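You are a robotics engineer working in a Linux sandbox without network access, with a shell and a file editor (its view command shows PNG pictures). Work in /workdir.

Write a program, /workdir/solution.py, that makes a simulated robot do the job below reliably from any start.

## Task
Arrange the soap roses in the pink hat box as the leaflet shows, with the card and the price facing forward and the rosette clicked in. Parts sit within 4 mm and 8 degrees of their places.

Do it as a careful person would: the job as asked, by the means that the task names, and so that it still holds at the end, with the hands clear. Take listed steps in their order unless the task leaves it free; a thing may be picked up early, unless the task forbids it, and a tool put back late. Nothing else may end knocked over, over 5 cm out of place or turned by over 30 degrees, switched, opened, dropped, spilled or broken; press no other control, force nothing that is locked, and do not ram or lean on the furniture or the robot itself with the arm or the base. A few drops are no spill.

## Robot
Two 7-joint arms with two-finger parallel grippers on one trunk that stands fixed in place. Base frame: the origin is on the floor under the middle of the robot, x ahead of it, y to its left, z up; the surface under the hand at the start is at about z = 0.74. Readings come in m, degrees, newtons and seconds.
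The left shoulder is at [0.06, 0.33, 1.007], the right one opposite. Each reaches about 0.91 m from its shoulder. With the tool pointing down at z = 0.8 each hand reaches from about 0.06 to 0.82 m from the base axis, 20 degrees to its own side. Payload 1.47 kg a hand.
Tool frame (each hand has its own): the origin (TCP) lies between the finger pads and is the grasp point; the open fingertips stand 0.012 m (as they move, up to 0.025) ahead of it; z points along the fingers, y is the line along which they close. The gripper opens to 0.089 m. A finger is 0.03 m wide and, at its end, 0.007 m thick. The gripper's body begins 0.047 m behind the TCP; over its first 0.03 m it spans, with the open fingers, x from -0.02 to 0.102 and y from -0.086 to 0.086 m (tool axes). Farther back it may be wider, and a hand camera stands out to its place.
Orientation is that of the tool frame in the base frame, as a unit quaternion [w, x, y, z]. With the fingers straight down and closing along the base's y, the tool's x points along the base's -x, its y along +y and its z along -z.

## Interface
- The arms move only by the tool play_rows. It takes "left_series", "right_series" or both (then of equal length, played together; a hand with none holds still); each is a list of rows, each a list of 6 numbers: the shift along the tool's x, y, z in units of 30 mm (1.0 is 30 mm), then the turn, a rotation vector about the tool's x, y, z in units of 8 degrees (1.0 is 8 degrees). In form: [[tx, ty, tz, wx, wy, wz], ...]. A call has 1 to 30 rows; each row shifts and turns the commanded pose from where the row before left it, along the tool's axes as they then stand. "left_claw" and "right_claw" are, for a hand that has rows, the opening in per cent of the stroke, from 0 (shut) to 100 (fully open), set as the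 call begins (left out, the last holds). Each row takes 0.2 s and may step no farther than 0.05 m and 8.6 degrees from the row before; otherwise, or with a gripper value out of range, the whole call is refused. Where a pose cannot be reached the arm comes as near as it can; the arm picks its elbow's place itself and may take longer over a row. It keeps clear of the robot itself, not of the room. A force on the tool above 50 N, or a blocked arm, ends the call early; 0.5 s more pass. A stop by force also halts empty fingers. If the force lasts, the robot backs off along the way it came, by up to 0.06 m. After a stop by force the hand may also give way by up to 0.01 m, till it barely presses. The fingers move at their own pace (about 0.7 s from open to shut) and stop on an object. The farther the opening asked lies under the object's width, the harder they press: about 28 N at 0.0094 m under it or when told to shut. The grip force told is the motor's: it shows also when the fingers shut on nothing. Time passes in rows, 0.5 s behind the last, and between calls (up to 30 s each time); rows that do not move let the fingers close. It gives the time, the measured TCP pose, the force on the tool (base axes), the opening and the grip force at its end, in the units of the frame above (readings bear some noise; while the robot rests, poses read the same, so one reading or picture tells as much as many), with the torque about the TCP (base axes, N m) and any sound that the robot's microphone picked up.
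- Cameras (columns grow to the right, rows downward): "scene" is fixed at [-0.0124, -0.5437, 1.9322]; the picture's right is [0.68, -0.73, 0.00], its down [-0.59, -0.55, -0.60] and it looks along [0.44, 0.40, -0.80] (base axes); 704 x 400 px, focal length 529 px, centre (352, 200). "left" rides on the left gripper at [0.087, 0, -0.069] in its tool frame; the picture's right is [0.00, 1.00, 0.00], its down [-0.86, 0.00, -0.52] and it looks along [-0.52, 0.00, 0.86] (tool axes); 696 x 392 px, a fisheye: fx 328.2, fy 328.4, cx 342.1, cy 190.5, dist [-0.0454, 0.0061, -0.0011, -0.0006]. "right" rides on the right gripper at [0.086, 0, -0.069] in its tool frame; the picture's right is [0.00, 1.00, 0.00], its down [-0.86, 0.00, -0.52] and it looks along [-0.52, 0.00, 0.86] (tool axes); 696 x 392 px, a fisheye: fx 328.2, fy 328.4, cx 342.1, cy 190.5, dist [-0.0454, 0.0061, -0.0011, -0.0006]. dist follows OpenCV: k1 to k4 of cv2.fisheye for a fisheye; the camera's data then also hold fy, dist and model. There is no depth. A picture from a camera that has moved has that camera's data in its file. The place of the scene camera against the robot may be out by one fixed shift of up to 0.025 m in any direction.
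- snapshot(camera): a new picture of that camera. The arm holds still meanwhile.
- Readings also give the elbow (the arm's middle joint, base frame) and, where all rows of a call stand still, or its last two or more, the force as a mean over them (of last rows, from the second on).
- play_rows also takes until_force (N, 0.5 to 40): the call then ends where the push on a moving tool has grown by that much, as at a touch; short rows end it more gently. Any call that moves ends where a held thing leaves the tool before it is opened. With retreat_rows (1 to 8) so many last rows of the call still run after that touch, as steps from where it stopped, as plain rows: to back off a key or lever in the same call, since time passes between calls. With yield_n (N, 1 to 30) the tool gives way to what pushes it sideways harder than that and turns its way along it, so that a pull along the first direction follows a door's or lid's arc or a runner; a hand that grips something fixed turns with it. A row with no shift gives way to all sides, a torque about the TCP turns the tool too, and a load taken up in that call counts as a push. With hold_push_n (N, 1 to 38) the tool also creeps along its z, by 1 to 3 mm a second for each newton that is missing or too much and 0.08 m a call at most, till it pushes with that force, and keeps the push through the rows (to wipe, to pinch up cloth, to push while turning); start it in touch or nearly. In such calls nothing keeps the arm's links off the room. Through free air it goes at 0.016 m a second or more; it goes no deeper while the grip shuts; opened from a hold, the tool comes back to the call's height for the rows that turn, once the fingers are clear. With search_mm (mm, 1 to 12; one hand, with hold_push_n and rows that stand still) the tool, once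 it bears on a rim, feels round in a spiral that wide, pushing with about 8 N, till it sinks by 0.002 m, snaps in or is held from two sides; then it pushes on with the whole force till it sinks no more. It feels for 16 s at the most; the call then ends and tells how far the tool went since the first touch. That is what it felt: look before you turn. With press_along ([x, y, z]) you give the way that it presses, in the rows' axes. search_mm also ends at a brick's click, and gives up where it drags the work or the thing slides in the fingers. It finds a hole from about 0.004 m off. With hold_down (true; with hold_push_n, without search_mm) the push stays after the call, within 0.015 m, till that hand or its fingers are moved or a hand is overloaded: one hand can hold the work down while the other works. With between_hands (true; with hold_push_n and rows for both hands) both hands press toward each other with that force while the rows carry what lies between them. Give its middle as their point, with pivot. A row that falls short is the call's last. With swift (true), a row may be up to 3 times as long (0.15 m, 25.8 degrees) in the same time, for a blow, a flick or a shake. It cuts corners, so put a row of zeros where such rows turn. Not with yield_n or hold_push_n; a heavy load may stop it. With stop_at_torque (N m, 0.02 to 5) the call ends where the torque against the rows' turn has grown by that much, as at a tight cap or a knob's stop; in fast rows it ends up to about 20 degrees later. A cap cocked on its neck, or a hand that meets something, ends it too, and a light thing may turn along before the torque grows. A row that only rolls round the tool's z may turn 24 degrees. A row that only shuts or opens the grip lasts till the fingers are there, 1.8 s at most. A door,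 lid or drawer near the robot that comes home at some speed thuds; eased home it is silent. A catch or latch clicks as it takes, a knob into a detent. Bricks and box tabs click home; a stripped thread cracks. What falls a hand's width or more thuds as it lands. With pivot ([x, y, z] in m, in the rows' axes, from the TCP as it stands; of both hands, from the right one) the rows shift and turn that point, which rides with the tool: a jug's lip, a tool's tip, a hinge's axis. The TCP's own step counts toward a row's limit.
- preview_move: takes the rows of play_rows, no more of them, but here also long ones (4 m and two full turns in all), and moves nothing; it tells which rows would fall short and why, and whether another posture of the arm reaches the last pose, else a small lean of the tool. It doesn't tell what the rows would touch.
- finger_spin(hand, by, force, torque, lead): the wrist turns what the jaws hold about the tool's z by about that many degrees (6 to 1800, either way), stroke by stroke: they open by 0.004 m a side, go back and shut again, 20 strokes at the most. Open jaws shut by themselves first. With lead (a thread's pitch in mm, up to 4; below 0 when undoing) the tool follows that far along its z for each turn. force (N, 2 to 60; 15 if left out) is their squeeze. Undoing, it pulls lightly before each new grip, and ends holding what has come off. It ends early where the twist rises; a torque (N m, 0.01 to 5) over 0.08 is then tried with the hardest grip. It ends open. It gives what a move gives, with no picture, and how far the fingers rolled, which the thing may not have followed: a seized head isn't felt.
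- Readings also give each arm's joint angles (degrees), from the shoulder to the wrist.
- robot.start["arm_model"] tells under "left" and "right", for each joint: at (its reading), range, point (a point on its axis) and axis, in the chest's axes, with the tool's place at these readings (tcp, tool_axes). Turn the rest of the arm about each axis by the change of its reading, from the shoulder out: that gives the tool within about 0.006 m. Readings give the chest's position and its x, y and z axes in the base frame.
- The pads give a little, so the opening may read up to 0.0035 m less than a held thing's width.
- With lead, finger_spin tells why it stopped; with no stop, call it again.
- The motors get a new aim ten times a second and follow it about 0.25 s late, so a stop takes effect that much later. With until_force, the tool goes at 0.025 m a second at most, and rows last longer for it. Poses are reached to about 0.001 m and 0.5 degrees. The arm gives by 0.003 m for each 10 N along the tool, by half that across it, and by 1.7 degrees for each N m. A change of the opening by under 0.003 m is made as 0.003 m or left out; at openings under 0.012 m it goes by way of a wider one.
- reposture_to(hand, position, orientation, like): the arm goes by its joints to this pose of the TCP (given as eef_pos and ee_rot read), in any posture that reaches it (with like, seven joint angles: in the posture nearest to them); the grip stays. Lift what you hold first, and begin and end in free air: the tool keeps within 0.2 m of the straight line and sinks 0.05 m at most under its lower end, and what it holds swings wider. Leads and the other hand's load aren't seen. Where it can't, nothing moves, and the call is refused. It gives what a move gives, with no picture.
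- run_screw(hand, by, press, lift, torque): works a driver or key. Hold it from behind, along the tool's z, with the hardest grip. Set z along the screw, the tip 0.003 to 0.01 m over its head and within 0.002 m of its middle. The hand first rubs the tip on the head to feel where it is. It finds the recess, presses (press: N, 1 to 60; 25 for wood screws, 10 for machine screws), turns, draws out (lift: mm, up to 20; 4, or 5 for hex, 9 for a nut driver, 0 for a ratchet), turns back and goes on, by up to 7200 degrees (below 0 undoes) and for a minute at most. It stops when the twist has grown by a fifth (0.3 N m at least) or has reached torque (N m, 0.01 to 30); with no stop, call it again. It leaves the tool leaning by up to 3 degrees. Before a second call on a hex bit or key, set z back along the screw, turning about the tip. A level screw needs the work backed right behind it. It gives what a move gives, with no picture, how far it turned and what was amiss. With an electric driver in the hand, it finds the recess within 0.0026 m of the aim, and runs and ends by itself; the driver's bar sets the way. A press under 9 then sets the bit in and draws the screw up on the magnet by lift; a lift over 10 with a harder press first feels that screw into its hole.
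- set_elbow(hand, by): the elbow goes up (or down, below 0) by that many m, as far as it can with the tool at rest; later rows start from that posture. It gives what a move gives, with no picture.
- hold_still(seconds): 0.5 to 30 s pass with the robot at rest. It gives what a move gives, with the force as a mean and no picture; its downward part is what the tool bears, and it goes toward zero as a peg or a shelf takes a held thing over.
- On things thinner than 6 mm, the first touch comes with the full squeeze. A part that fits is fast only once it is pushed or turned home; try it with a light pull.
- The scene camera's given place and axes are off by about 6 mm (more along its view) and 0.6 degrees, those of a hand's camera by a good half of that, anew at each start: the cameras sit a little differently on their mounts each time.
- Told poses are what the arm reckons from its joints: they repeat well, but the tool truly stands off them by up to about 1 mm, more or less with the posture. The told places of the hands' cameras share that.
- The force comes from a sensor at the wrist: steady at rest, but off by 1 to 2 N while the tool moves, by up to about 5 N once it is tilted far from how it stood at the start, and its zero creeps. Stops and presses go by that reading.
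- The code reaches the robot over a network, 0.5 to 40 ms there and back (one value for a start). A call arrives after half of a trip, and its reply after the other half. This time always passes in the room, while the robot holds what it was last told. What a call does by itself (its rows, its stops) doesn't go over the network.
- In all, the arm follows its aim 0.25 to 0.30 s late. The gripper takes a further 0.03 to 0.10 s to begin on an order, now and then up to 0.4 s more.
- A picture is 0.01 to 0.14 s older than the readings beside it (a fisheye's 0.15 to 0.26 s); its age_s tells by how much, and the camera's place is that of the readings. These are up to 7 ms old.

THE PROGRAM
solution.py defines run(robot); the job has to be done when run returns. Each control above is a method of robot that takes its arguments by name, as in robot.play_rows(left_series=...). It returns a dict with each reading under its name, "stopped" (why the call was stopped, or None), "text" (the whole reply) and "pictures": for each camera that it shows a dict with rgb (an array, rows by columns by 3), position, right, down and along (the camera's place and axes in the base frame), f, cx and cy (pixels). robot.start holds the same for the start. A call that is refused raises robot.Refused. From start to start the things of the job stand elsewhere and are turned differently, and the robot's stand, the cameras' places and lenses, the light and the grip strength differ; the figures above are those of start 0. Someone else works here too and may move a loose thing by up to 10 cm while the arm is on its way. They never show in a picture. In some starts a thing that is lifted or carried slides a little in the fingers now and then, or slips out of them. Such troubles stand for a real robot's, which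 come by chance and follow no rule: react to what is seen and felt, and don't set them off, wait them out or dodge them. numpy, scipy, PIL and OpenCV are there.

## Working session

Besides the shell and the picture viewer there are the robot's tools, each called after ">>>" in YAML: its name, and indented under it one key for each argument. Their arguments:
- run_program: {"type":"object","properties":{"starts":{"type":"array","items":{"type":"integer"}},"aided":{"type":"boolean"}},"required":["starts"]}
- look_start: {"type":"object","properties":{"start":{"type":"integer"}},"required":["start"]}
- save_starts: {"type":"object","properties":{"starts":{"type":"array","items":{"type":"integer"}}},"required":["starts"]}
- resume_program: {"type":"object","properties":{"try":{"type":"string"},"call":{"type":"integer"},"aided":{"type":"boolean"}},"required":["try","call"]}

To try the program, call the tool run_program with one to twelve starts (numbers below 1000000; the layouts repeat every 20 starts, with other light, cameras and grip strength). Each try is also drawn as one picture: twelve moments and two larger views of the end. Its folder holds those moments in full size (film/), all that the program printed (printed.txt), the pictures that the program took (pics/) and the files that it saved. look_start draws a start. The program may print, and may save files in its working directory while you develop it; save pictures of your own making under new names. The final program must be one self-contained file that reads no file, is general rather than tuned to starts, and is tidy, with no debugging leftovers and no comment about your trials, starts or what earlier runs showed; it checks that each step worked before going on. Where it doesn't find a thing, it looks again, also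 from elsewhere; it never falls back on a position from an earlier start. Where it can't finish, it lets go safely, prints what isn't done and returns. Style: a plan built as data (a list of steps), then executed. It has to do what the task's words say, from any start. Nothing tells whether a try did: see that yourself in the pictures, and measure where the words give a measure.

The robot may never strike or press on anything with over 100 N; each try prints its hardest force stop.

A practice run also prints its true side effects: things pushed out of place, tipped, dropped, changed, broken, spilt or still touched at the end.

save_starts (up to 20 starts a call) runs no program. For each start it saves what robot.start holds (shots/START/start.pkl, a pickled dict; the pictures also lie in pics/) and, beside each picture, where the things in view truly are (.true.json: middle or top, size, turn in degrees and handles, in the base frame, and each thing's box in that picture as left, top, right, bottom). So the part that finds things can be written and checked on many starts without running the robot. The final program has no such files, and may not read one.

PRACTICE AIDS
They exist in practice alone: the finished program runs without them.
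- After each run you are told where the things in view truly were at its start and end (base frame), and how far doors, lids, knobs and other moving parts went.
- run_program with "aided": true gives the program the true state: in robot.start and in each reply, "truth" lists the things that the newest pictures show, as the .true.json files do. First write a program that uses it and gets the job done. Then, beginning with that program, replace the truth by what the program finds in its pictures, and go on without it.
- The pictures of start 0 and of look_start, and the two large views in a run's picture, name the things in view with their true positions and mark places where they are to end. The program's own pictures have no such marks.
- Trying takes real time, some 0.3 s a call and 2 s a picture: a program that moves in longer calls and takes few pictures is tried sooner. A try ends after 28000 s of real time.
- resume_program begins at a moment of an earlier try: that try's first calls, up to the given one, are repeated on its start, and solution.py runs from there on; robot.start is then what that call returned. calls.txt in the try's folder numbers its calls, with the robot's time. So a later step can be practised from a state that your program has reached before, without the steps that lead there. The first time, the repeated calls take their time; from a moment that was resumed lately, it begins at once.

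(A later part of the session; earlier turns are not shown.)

```bash
cd /workdir && cat src/70_job.py | sed -n 520,740p; cat src/90_plan.py
```

```text
            return
        ahead = -self.box.pose[:3, 0] * {'price': 0.7, 'card': 0.35}.get(thing.kind, 0.1)
        aside = self.box.pose[:3, 1]
        for swing in (0.35, 0.15):
            if self.shows(thing, [arm.view(thing.at, [ahead + side * swing * aside - Z], ignore=[thing], distance=0.18) for side in (1, -1)]):
                return
        self.scene.forget(thing)
        raise Mishap(f'the {thing.name} is not in its place')

    def put(self, place):
        arm = self.fetch(place)
        arm.heard = ''
        thing = self.seat(arm, place)
        self.snapped |= thing.kind == 'rosette' and 'snap' in arm.heard
        self.verify(arm, thing)

    def click_in(self):
        """Takes the loose rosette by its post, turns it to the front and pushes it down till it snaps."""
        def plan(arm):
            tools, seated = rosette.pose @ BY_POST.holds, self.seat_of(IN_SOCKET) @ BY_POST.holds
            paths = np.stack([shifted(tools, 0.05 * Z), tools, seated], 1)
            return arm.choose(paths, BY_POST.costs, [(gripper_balls(BY_POST.opened), 0.0005)] * 3, ignore=[rosette, self.box, arm.other])

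        if self.snapped:
            return
        rosette = self.filling(IN_SOCKET)
        arm = min(self.arms, key=lambda arm: (not plan(arm), norm(arm.pose[:3, 3] - rosette.at)))
        arm.other.park()
        self.verify(arm, rosette)
        arm.attain(lambda: plan(arm), 'press the rosette')
        arm.claw(BY_POST.opened)
        if not self.align([arm.look()]):
            raise Mishap('the box is not where it was expected')
        move, arm.heard = arm.attain(lambda: plan(arm), 'press the rosette'), ''
        with self.gripping(arm, BY_POST, move.poses[1]):
            arm.slide(shifted(move.poses[2], 0.003 * Z), guard=6)
            for force in (8, 15, 22, 29):
                if 'snap' not in arm.heard:
                    arm.probe(shifted(move.poses[2], -0.001 * force * Z), guard=force)
        self.snapped = 'snap' in arm.heard
        self.verify(arm, rosette)
        if not self.snapped:
            raise Mishap('the rosette does not click in')

    @contextmanager
    def gripping(self, arm, grip, tool):
        """Goes down to a part of the box, grips it for a while and goes up again."""
        try:
            if arm.slide(tool, guard=4) > 0.003:
                raise Mishap(f'the fingers met something at the {grip.part}')
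            arm.claw(grip.shut)
            if not grip.feels[0] < arm.width < grip.feels[1]:
                raise Mishap(f'the fingers missed the {grip.part}')
            yield
        finally:
            arm.load = None
            arm.claw(grip.loose)
            arm.slide(shifted(arm.aim, 0.06 * Z))

    # ---- the box's turn, and mending

    def face_box(self):
        """Turns the box by its key if its front does not face the robot."""
        def swing():
            return wrap(180 - azimuth(self.box.pose[:3, 0]))

        if abs(swing()) > 25:
            self.turn_box(swing())
        if abs(swing()) > 25:
            raise Mishap('the box still faces away')

    def turn_box(self, swing):
        """Lifts the box a little by its key and turns it on the spot."""
        def plan():
            tools = (box.pose @ BY_KEY.rolls[:, None] @ BY_KEY.holds).reshape(-1, 4, 4)
            ways = [np.array([frame(box.at + 0.01 * Z, turn(Z, share * by)) @ frame(-box.at) for share in np.linspace(0, 1, 7)])
                    for by in (swing, swing - 360 * np.sign(swing))]
            paths = np.concatenate([np.concatenate([shifted(tools, 0.06 * Z)[:, None], tools[:, None], way @ tools[:, None]], 1) for way in ways])
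            costs = np.concatenate([np.tile(BY_KEY.costs, len(BY_KEY.rolls)) + extra for extra in (0, 1)])
            return arm.choose(paths, costs, [(gripper_balls(BY_KEY.opened), 0.005)] * paths.shape[1], ignore=[box])

        box, arm = self.box, self.nearest_arm(self.box.at)
        self.find_box_again(arm)
        arm.attain(plan, 'turn the box')
        arm.claw(BY_KEY.opened)
        if not self.align([arm.look()]):
            raise Mishap('the box is not where it was expected')
        move = arm.attain(plan, 'turn the box')
        try:
            with self.gripping(arm, BY_KEY, move.poses[1]):
                arm.hold(box, BY_KEY)
                for pose in move.poses[2:]:
                    arm.slide(pose)
                arm.slide(shifted(arm.aim, -0.011 * Z), guard=5)
        finally:
            box.pose = frame(np.r_[box.at[:2], FOAM], turn(Z, azimuth(box.pose[:3, 0])))
        pose = find_box([arm.view(box.at, [-Z + 0.4 * side * Y], distance=0.22) for side in (1, -1)])
        if pose is None:
            raise Mishap('the box is not in sight')
        box.pose = pose

    def plan_set_down(self, arm):
        """A way to lay the held thing low on a free part of the bench: hover, just above it."""
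        thing, spheres = arm.load, arm.balls()
        spots = grid(np.arange(0.3, 0.6, 0.03), np.arange(-0.48, 0.5, 0.04), [TABLE + 0.07])
        costs = 100 * (0.07 - self.scene.distance(spots, [thing])) + 2 * norm(spots - [0.36, 0.2 * arm.side, TABLE])
        spots, costs = spots[np.argsort(costs)[:8]] * [1, 1, 0], np.sort(costs)[:8]
        tools = slants(55)
        lows = carry(tools, spheres[:, :3])[..., 2] - spheres[:, 3] - RACKS * (spheres[:, 2] < -0.03)
        tools = shifted(tools, (TABLE + 0.004 - lows.min(1))[:, None] * Z)
        middles = (tools @ arm.held_at @ SOLIDS[thing.kind][0].pose)[:, :3, 3]
        rests = (middles[:, 2] - TABLE) / 0.008 + (angle((tools @ arm.held_at)[:, :3, :3] @ RESTS[thing.kind], -Z) / 30) ** 2 * (thing.kind != 'rose')
        tools = np.concatenate([shifted(tools, spot - middles * [1, 1, 0]) for spot in spots])
        paths = np.stack([shifted(tools, 0.07 * Z), tools], 1)
        return arm.choose(paths, (costs[:, None] + rests).ravel(), [(spheres, 0.012), (spheres, 0.0)])

    def set_down(self, arm):
        with suppress(Mishap):
            arm.other.park()
        move = arm.attain(lambda: self.plan_set_down(arm), f'set the {arm.load.name} down')
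        arm.slide(shifted(move.poses[1], -0.002 * Z), guard=4)
        arm.let_go()
        arm.slide(arm.aim @ frame(-0.05 * Z))

    def shove(self, thing):
        """Pushes a thing that lies too close to others toward free room with the shut fingers."""
        def plan(arm, way):
            line = middle + np.array([-0.042 * way + 0.06 * Z, -0.042 * way, 0 * way, 0.035 * way, 0.02 * way + 0.06 * Z])
            paths = np.stack([shifted(tools, point) for point in line], 1)
            costs = np.where(arm.clearance(paths[:, 1], spheres) > 0.001, angle(tools[:, :3, 2], -Z) / 30, np.inf)
            return arm.choose(paths, costs, [(spheres, 0.002)] * len(line), ignore=[thing, arm.other])

        def merit(way):
            ends = middle + 0.04 * Z + [0.03 * way, 0.07 * way]
            astray = norm(ends[1, :2] - np.clip(ends[1, :2], *HANDY))
            return np.minimum(self.scene.distance(ends, [thing]), 0.05).sum() - 2 * astray

        self.troubles.append(thing.at.copy())
        arms = [self.nearest_arm(thing.at), self.nearest_arm(thing.at).other]
        arms[1].park()
        self.locate(thing, [arms[0].view(thing.at, [side * 0.4 * Y - Z], ignore=[thing]) for side in (1, -1)])
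        middle, spheres, tools = thing.solids[0].pose[:3, 3], gripper_balls(0), slants(43) @ frame(-(reach(0) - 0.006) * Z)
        ways = sorted(ring(1, 24), key=merit, reverse=True)
        arm, way = next(((arm, way) for way in ways for arm in arms if plan(arm, way)), (arms[0], ways[0]))
        arm.other.park()
        arm.claw(0.0)
        move = arm.attain(lambda: plan(arm, way), f'push the {thing.name} aside')
        if arm.slide(move.poses[1], guard=4) < 0.01:
            arm.slide(move.poses[3], guard=4, pace=0.003)
        arm.slide(shifted(arm.aim, move.poses[4][:3, 3] - move.poses[3][:3, 3]), guard=6)

    def drag(self, arm, sheet, way, swing):
        """Presses on the sheet and takes it along the way, or a part of it, while turning it."""
        def course(share):
            shares = np.linspace(0, share, 30)
            points = np.column_stack([np.interp(shares * length, lengths, column) for column in way.T])
            return np.array([frame(point + 0.004 * Z, turn(Z, swing * part)) for point, part in zip(points, shares)])

        lengths = np.r_[0, np.cumsum(norm(np.diff(way, axis=0)) + 1e-6)]
        length = min(lengths[-1], 0.13)
        courses = np.concatenate([course(share)[None] @ PRESSES[:, None] for share in (1, 0.5, 0.25)])
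        paths = np.concatenate([shifted(courses[:, :1], 0.06 * Z), courses[:, [0, 7, 14, 22, 29]]], 1)
        tips = carry(inverse(sheet.pose), way[0] + (PRESS_WIDTH / 2 + 0.005) * np.array([1, -1])[:, None, None] * PRESSES[:, :3, 1])
        costs = np.repeat(np.abs(PRESS_LEANS) / 30, 12) + 800 * SOLIDS[sheet.kind][0].distance(tips * [0, 1, 1]).max(0)
        costs = np.concatenate([costs + extra for extra in (0, 3, 6)])
        needs = [(gripper_balls(PRESS_WIDTH), least) for least in [0.01] + [0.001] * 5]
        poses = courses[arm.attain(lambda: arm.choose(paths, costs, needs, ignore=[sheet]), f'slide the {sheet.name}').option]
        arm.claw(PRESS_WIDTH)
        arm.slide(shifted(poses[0], (sheet.at[2] + 0.008 - way[0, 2]) * Z), guard=4)
        if not arm.touched:
            arm.probe(shifted(poses[0], -0.01 * Z), guard=3)
        poses = shifted(poses, (arm.pose[2, 3] - poses[0, 2, 3]) * Z)
        arm.play(poses, hold_push_n=4, press_along=(-Z @ poses[0, :3, :3]).tolist())
        sheet.pose = poses[-1] @ inverse(poses[0]) @ sheet.pose
        arm.slide(shifted(arm.pose, 0.05 * Z))

    def slide_out(self, sheet):
        """Drags a sheet that has fallen till its top stands out over the bench's edge, beside the robot's platform."""
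        arm, goal, slant = self.arms[1], np.array([self.scene.edge + 0.012, -0.495, TABLE]), 10
        arm.other.park()
        for _ in range(12):
            pictures = [arm.view(sheet.at, ring(0.5, 12) - Z, ignore=[sheet], distance=0.2)]
            pictures.append(arm.view(sheet.at, ring(0.5, 12) - Z, ignore=[sheet], distance=0.2, unlike=pictures[0]))
            found = find_lying_sheets([picture.behind(self.box.at + RIM * Z) for picture in pictures], sheet.kind, sheet.at)
            if not any(other.score > 0.2 for other in found):
                self.troubles.append(sheet.at.copy())
                raise Mishap(f'the {sheet.name} is not where it was expected')
            sheet.pose = max(found, key=lambda other: other.score).pose
            if self.plan_take(arm, sheet, LAST_GRIPS[sheet.kind]):
                return
            start = carry(sheet.pose, PRESS_POINTS[sheet.kind])
            start[2] = self.scene.level(start)
            swing, near = wrap(slant - azimuth(sheet.pose[:3, 2])), norm(goal - start) < 0.09
            if near and abs(swing) < 25:
                self.drag(arm, sheet, np.array([start, goal]), swing)
            else:
                # A sheet turns only while it travels.
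                halt = goal + (0.18 * heading(60) if near else 0.055 * heading(30))
                self.drag(arm, sheet, self.scene.way(start, halt, [sheet]), np.clip(swing, -70, 70))
        raise Mishap(f'the {sheet.name} does not come to the edge')

    def recover(self, place):
        """Gets to know again where everything is. A held thing is kept for another try; a sheet is not laid flat."""
        arm = self.holder
        if arm and place and place.takes(arm.load) and arm.load.retries < (TRIES if arm.load.kind in SHEETS else 1):
            arm.load.retries += 1
            self.find_box_again(arm.other)
            return
        if arm:
            self.set_down(arm)
        self.survey()

    def finish(self):
        if self.holder:
            self.set_down(self.holder)
        for arm in self.arms:
            arm.park()
# ---------------------------------------------------------------- the plan

TRIES, MOST_MISHAPS = 6, 30


@dataclass(eq=False)
class Step:
    """Stages are taken in their order; within a stage a step that fails is put off behind the others."""
    stage: int
    name: str
    action: object
    place: Place = None
    needs: Place = None


def far_first(places):
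    return sorted(enumerate(places, 1), key=lambda numbered: numbered[1].pose[0, 3])


PLAN = [
    Step(0, 'look over the bench', Job.survey),
    Step(1, 'turn the box to the front', Job.face_box),
    Step(2, 'riser on the key', Job.put, ON_KEY),
    Step(3, 'rosette in its socket', Job.put, IN_SOCKET),
    Step(4, 'rosette clicked in', Job.click_in, needs=IN_SOCKET),
    Step(5, 'price in its pocket', Job.put, IN_POCKET),
    *[Step(6, f'{place.colour} rose in outer hole {k}', Job.put, place) for k, place in far_first(IN_FOAM)],
    *[Step(7, f'red rose in inner hole {k}', Job.put, place, ON_KEY) for k, place in far_first(IN_RISER)],
    Step(8, 'card in the tube', Job.put, IN_TUBE, ON_KEY),
    Step(9, 'hands clear', Job.finish),
]


def run(robot):
    job = Job(robot, [step.place for step in PLAN if step.place])
    finished, failures, shaken = set(), Counter(), False

    def is_done(step):
        return job.filling(step.place) if step.place else step in finished

    def is_due(step):
        if step.action == Job.survey or step.action == Job.finish:
            return failures[step] < TRIES
        ready = job.filling(step.needs) if step.needs else job.box
        return ready and failures[step] < TRIES and failures.total() < MOST_MISHAPS

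    def urgency(step):
        in_hand = job.holder and step.place and step.place.takes(job.holder.load)
        return step.stage, not in_hand, failures[step]

    while due := [step for step in PLAN if not is_done(step) and is_due(step)]:
        step = min(due, key=urgency)
        try:
            if shaken and step.action not in (Job.survey, Job.finish):
                job.recover(step.place)
            step.action(job, *[step.place] if step.place else [])
            finished.add(step)
            shaken = False
        except Exception as mishap:
            print(f'{step.name}: {mishap}')
            failures[step] += 1
            shaken = True
    for step in PLAN:
        if not is_done(step):
            print('not done:', step.name)
```

```bash
cd /workdir && cat src/60_grips.py src/32_loose.py
```

```text
# ---------------------------------------------------------------- grips and places

@dataclass
class Grip:
    """A way to hold a thing. The holds are tool poses in its frame; a roll turns them about its z axis.

    Where the pads turn the thing as they shut, sits gives the holds that it ends in.
    """
    holds: np.ndarray
    costs: np.ndarray
    rolls: np.ndarray
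    part: str
    opened: float
    shut: float
    feels: tuple
    loose: float
    sits: np.ndarray = None


def grip(part, way, points, depths, flips, leans, rolls, twists=None, **openings):
    """The fingers come this way and reach so deep beyond one of the points; later choices cost more."""
    sits, holds, costs = [], [], []
    for (i, point), (j, depth), (k, flip), lean in itertools.product(enumerate(points), enumerate(depths), enumerate(flips), leans):
        for twist in twists or [0]:
            sits.append(frame(point, way @ turn(Z, flip) @ turn(Y, lean)) @ frame((depth - reach(openings['shut'])) * Z))
            holds.append(sits[-1] @ frame(R=turn(Z, twist)))
            costs.append(0.4 * (i + j) + 0.1 * min(k, 1) + (lean / 22) ** 2 + abs(twist) / 7)
    return Grip(np.array(holds), np.array(costs), rolls, part, sits=twists and np.array(sits), **openings)


BY_KEY = grip('key', axes(-Z, Y), [[0.0017, 0, 0.0025]], [0], [0, 180], [0, -15, 15], spins(5),
              opened=0.05, shut=0.0, feels=(0.028, 0.038), loose=0.05)
# The rosette's post as it stands in the socket, between the corners of the fingers, which pass between its disc and the box.
BY_POST = grip('post', turn(Y, -15), [[-0.0095, 0, -0.002]], [0], [0, 180], [0], spins(1),
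               opened=0.02, shut=0.0, feels=(0.004, 0.013), loose=0.02)

# The grips by which things are put in.
LAST_GRIPS = {
    'riser': grip('tube', axes(-Z, X), [0.008 * Z], [0], [0], [0, -15, 15], spins(24),
                  opened=0.036, shut=0.009, feels=(0.0096, 0.019), loose=0.036),
    'rose': grip('head', np.eye(3), [-0.023 * Z], [0], [0], [0, -10, 10, -20, 20, -30, 30, -40, 40], spins(24),
                 opened=0.056, shut=0.033, feels=(0.036, 0.046), loose=0.048),
    'rosette': grip('rim', np.eye(3), [[0.025, 0, -0.0055]], [0.009], [180, 0], [0, -10, 10], spins(1),
                    opened=0.058, shut=0.024, feels=(0.025, 0.05), loose=0.058),
    'price': grip('plate', axes(Z, Y), [0.001 * Z], [0, -0.004, -0.007], [0, 180], [0, -15, 15, -30, 30, -42, 42], spins(1),
                  opened=0.016, shut=0.0, feels=(0.0006, 0.005), loose=0.012),
    'card': grip('faces', axes(Z, Y), [-0.002 * Z], [0, -0.005, -0.009], [0, 180], [0, -15, 15, -30, 30], spins(1),
                 opened=0.016, shut=0.0, feels=(0.0006, 0.005), loose=0.012),
}

# The grips by which lying things are picked up for the other hand; the twisted ones serve where room is short.
FIRST_GRIPS = {
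    'rose': [grip('stem', axes(-X, Z), [0.021 * Z, 0.028 * Z], [0.009, 0.006, 0.0035], [0, 180], [0, -15, 15, -30, 30], spins(24), [0],
                  opened=0.016, shut=0.0, feels=(0.002, 0.009), loose=0.024),
             grip('stem', axes(-X, Z), [0.026 * Z], [0.006, 0.0035], [0, 180], [0, -15, 15], spins(24), [-20, 20, -40, 40],
                  opened=0.04, shut=0.0, feels=(0.002, 0.009), loose=0.024)],
    'rosette': [grip('post', axes(X, Z), [0.003 * Z], [0.011, 0.007], [0, 180], [0, -15, 15, -30, 30], spins(30)[[0, 1, -1]], [0],
                     opened=0.026, shut=0.0, feels=(0.004, 0.013), loose=0.022),
                grip('post', axes(X, Z), [0.003 * Z], [0.008], [0, 180], [0, -15, 15], spins(18)[[0, 1, -1]], [-20, 20, -40, 40],
                     opened=0.046, shut=0.0, feels=(0.004, 0.013), loose=0.022)],
}

# The grips by which a thing that lies badly is moved to a free spot.
ASIDE_GRIPS = {
    'rose': [grip('cheeks', axes(-X, Z), [-0.023 * Z], [0.005], [0, 180], [0, -15, 15, -30, 30], spins(24),
                  opened=0.052, shut=0.033, feels=(0.035, 0.046), loose=0.052),
             grip('tip', axes(-Z, X), [0.03 * Z], [0.006], [0], [0, -20, 20, -40, 40], spins(24),
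                  opened=0.02, shut=0.0, feels=(0.002, 0.009), loose=0.02)],
    'rosette': [grip('edge', axes(X, Z), [[0.023, 0, -0.0055]], [0.004, 0.001], range(0, 360, 15), [0, -20, 20], spins(1),
                     opened=0.06, shut=0.024, feels=(0.025, 0.05), loose=0.06)],
}

# A sheet that lies flat is pressed on with the lowest corners of the fingertips: the tool's poses about the point pressed.
PRESS_WIDTH, PRESS_LEANS = 0.02, np.array([0, -15, 15, -30, 30, -45, 45])
PRESSES = np.concatenate([spins(12) @ frame(R=axes(-Z, X) @ turn(Y, lean)) @ frame([0.015 * np.sign(lean), 0, -reach(PRESS_WIDTH)])
                          for lean in PRESS_LEANS])
PRESS_POINTS = {'price': 0.016 * Z, 'card': 0.011 * Z}


@dataclass
class Seating:
    """Heights over its seat at which a thing hovers, meets its opening, is surely in and is let go.

    It fits in so many turns. With rest, it is moved so far the way it leans, to lie against its hole's rim.
    Its opening is felt for within the given distance and with the given force.
    """
    hover: float
    meets: float
    inside: float
    drop: float
    turns: int = 1
    rest: float = 0.0
    search: float = 0.0026
    force: float = 6.0


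@dataclass(eq=False)
class Place:
    """Where a thing belongs, in the frame of the box or of the riser."""
    kind: str
    base: str
    pose: np.ndarray
    seating: Seating
    colour: str = ''

    def takes(self, thing):
        return (thing.kind, thing.colour) == (self.kind, self.colour)


def standing(point):
    return frame(point, axes(-Z, X))


def leaning(hole, depth, slope):
    """A rose in this hole. It leans outward a little, which leaves room for its neighbours."""
    up = unit(Z + slope * unit(hole))
    return frame(hole - depth * Z + 0.041 * up, axes(-up, X))


ON_KEY = Place('riser', 'box', frame(RISER_HEIGHT * Z), Seating(0.06, 0.010, 0.013, 0.006, 5))
IN_SOCKET = Place('rosette', 'box', standing(SOCKET + 0.006 * Z), Seating(0.07, 0.017, 0.007, 0.002))
IN_POCKET = Place('price', 'box', standing(POCKET + 0.035 * Z), Seating(0.07, 0.023, 0.010, -0.002, search=0.0016, force=4.0))
IN_FOAM = [Place('rose', 'box', leaning(hole, 0.024, 0.06), Seating(0.10, 0.024, 0.017, 0.010, 24), ('pink', 'cream')[k % 2])
           for k, hole in enumerate(OUTER_HOLES)]
IN_RISER = [Place('rose', 'riser', leaning(hole, 0.018, 0.08), Seating(0.10, 0.018, 0.010, -0.005, 24, 0.002), 'red')
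            for hole in INNER_HOLES]
IN_TUBE = Place('card', 'riser', standing(0.097 * Z), Seating(0.10, 0.030, 0.015, -0.003))
def emptiness(pictures, points):
    """0 to 1: how surely some picture shows the bare table through the points."""
    best = np.zeros(points.shape[:-1], np.float32)
    for picture in pictures:
        sight = points - picture.eye
        behind = picture.eye + sight * ((TABLE - picture.eye[2]) / np.minimum(sight[..., 2:], -1e-3))
        on_table = (behind[..., 0] > 0.2) & (behind[..., 0] < 0.98) & (np.abs(behind[..., 1] + 0.1) < 0.69)
        best = np.maximum(best, picture.read(picture.bare, points) * on_table)
    return best


def blobs(pictures, colour, z, radius):
    """The middles of round patches of this colour at this height, with their scores."""
    step = 0.004
    points = table_grid(z, step)
    shade = vote(pictures, colour, points)
    score = spread(shade, disc(0.7 * radius / step)) - 0.8 * spread(shade, disc(1.6 * radius / step, 1.25 * radius / step))
    return [(points[cell], score[cell]) for cell in peaks(score, 0.3, 1.2 * radius / step)]


def head_near(pictures, colour, guess):
    """The middle of a rose's head near the guess, at whatever height, and how well the pictures agree on it."""
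    steps = np.arange(-0.021, 0.022, 0.003)
    points = grid(guess[0] + steps, guess[1] + steps, TABLE + np.arange(0.016, 0.1, 0.003))
    scores = []
    for picture in pictures:
        radius, shade = 0.018 * picture.focal[0] / norm(guess - picture.eye), picture.map(colour)
        inside = spread(np.maximum(shade, 0.6 * picture.map('stem')), disc(0.9 * radius))
        scores.append(picture.read(inside - 0.6 * spread(shade, disc(1.4 * radius, 1.1 * radius)), points))
    best = np.argmax(np.sum(scores, 0) - 0.08 * ramp(np.abs(points[:, 2] - TABLE - 0.02), 0, 0.02))
    return points[best], np.median(np.array(scores)[:, best])


def stem_from(pictures, head):
    """The pose of the rose with this head that shows most stem, and how much."""
    ways = sphere(5000)
    ways = ways[head[2] + 0.062 * ways[:, 2] > TABLE]
    stems = head + np.r_[0.022:0.063:0.004, 0.069, 0.074][:, None] * ways[:, None]
    scores = []
    for picture in pictures:
        shade = picture.map('stem')
        ridges = picture.read(cv2.GaussianBlur(shade, (0, 0), 1.0) - cv2.morphologyEx(shade, cv2.MORPH_OPEN, disc(10)), stems)
        scores.append(ridges[:, :-2].mean(1) - 0.15 * ridges[:, -2:].mean(1))
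    best = np.sum(scores, 0).argmax()
    return frame(head + 0.025 * ways[best], axes(ways[best], Z + 1e-3 * X)), np.median(np.array(scores)[:, best])


def lying_rose(pictures, colour, guess):
    head, roundness = head_near(pictures, colour, guess)
    pose, stem = stem_from(pictures, head)
    free = 0.5 + 0.5 * emptiness(pictures, head + ring(0.035, 12)).mean()
    return Thing('rose', pose, colour, max(roundness, 0) * ramp(stem, 0.05, 0.5) * free)


def find_roses(pictures, colour):
    guesses = []
    for head, _ in blobs(pictures, colour, TABLE + 0.022, 0.019) + blobs(pictures, colour, TABLE + 0.05, 0.019):
        if all(norm((head - other)[:2]) > 0.015 for other in guesses):
            guesses.append(head)
    found = [lying_rose(views, colour, head) for head in guesses if (views := nearest_views(pictures, head, 4))]
    for head, score in blobs(pictures, colour, TABLE + 0.075, 0.019):
        inside, beside, under = [emptiness(pictures, head + ring(r, 12, z)).mean() for r, z in ((0.01, 0), (0.03, 0), (0.014, -0.036))]
        found.append(Thing('rose', frame(head - 0.026 * Z, axes(-Z, X)), colour, (score + 1 - inside) / 2 * beside * under))
    return found


def find_rosette(pictures):
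    found = []
    for middle, score in blobs(pictures, 'satin', TABLE + 0.02, 0.023):
        score *= vote(pictures, 'pink', middle + ring(0.012, 12)).mean() * emptiness(pictures, middle + ring(0.04, 12)).mean()
        if score > 0.2 and (views := nearest_views(pictures, middle, 4)):
            score *= 1 - 0.8 * ramp(stem_from(views, middle)[1], 0.2, 0.5)
        found.append(Thing('rosette', frame(middle + 0.022 * Z, axes(X, -Z)), score=score))
    return found


def find_sheets(pictures, kind, z, width):
    """The upright sheets of paper with this width and their middle at this height."""
    step = 0.0025
    points, fronts = table_grid(z, step), heading(np.arange(90, 270, 10.0))
    shade, cells = vote(pictures, 'paper', points), level_grid(0, width, step)
    scores = []
    for front in fronts:
        ahead, aside = np.abs(cells @ front), np.abs(cells @ np.cross(Z, front)) / width
        scores.append(spread(shade, (ahead < 0.002) & (aside < 0.45))
                      - spread(shade, (np.abs(ahead - 0.01) < 0.003) & (aside < 0.45))
                      - spread(shade, (ahead < 0.002) & (np.abs(aside - 0.72) < 0.15)) / 2)
    best, way = np.max(scores, 0), np.argmax(scores, 0)
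    found = []
    for cell in peaks(best, 0.25, 0.02 / step):
        pose = frame(points[cell], axes(-Z, fronts[way[cell]]))
        face = grid([0], np.array([-0.35, 0, 0.35]) * width, [-0.008, 0, 0.008])
        beside = np.r_[face + 0.02 * X, face - 0.02 * X, face - 0.035 * Z]
        score = best[cell] * emptiness(pictures, carry(pose, beside)).mean() ** 2
        found.append(Thing(kind, pose, score=score * vote(pictures, 'paper', carry(pose, face)).mean()))
    return found


def lying_sheet(pictures, kind, middle):
    """The sheet that lies or leans with its face near this point."""
    def best(starts, slack, step, rounds):
        sights = [Sight(Thing(kind, start).coats, pictures, start @ offset, step=step) for start in starts]
        fits = [(sight.fit(start @ offset, slack, start, rounds), sight) for start, sight in zip(starts, sights)]
        return max(fits, key=lambda fit: fit[1].match(fit[0]).mean())

    offset = frame(-0.012 * Z if kind == 'price' else 0 * Z)
    pose, _ = best([frame(middle, axes(way, Z)) for way in ring(1, 8)], [0.005, 0.004, 0.004, 0.2, 0.1, 0.05], 0.001, 10)
    pose, sight = best([pose @ inverse(offset) @ frame(R=turn(X, by)) for by in (0, 180)], [0.003] * 3 + [0.08] * 3, 0.0005, 20)
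    shown, other = [sight.sums(layer, pose[None])[:, 0].sum() for layer in ('shown', 'other')]
    alone = 1 - vote(pictures, 'white', carry(pose @ SOLIDS[kind][0].pose, ring(0.048, 16)[:, ::-1])).mean()
    white = vote(pictures, 'white', carry(pose, level_grid(0, 0.016, 0.002)[..., ::-1])).mean()
    lowest = min(carry(pose, body)[:, 2].min() for coat in sight.coats for body in coat.bodies)
    rests = -0.015 < lowest - TABLE < 0.05 and (pose[0, 3] > 0.24 or abs(pose[2, 3] - TABLE) < 0.008 and abs(pose[2, 0]) > 0.95)
    signs = [ramp(shown / (shown + other + 1), 0.75, 0.9), ramp(shown / len(pictures), 600, 1100), ramp(alone, 0.5, 0.9),
             ramp(white, 0.25, 0.45), ramp(abs(pose[2, 0]), 0.3, 0.7), rests]
    return Thing(kind, pose, score=0.6 * np.prod(signs))


def find_lying_sheets(pictures, kind, near=None):
    guesses = []
    for middle, _ in sorted(blobs(pictures, 'white', TABLE + 0.004, 0.024) + blobs(pictures, 'white', TABLE + 0.025, 0.024), key=lambda blob: -blob[1]):
        around = middle * [1, 1, 0] + ring(0.06, 16, TABLE)
        on_bench = (vote(pictures, 'wood', around) * (around[:, 0] > 0.19)).mean() > 0.3 and 0.17 < middle[0] < 0.76 and abs(middle[1]) < 0.54
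        if on_bench and (near is None or norm(middle - near) < 0.16) and all(norm((middle - other)[:2]) > 0.03 for other in guesses):
            guesses.append(middle)
    return [lying_sheet(views, kind, middle) for middle in guesses if (views := nearest_views(pictures, middle, 3))]


def find_boards(pictures, standing):
    """The bodies of the wooden boards, found by their holes and by the things that stand in them."""
    step = 0.002
    points = table_grid(TABLE + RACKS - 0.002, step)
    spots = cv2.dilate(vote(pictures, 'hole', points).astype(np.float32), disc(1))
    for thing in standing:
        spots = np.maximum(spots, ramp(norm((points - thing.at)[..., :2]), 0.01, 0.003))
    bodies = []
    for holes, parts in BOARDS:
        turns = [turn(Z, degrees) for degrees in range(-15, 16)]
        scores = (gather(spots, holes @ R.T, step) for R in turns)
        best, cell, k = max((score.max(), score.argmax(), k) for k, score in enumerate(scores))
        if best > 0.4 * len(holes):
            pose = frame(np.r_[points.reshape(-1, 3)[cell, :2], TABLE], turns[k])
            bodies += [Solid(pose @ part.pose, part.half) for part in parts]
            spots = spots * (bodies[-len(parts)].distance(points) > RACKS)
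    return bodies
```

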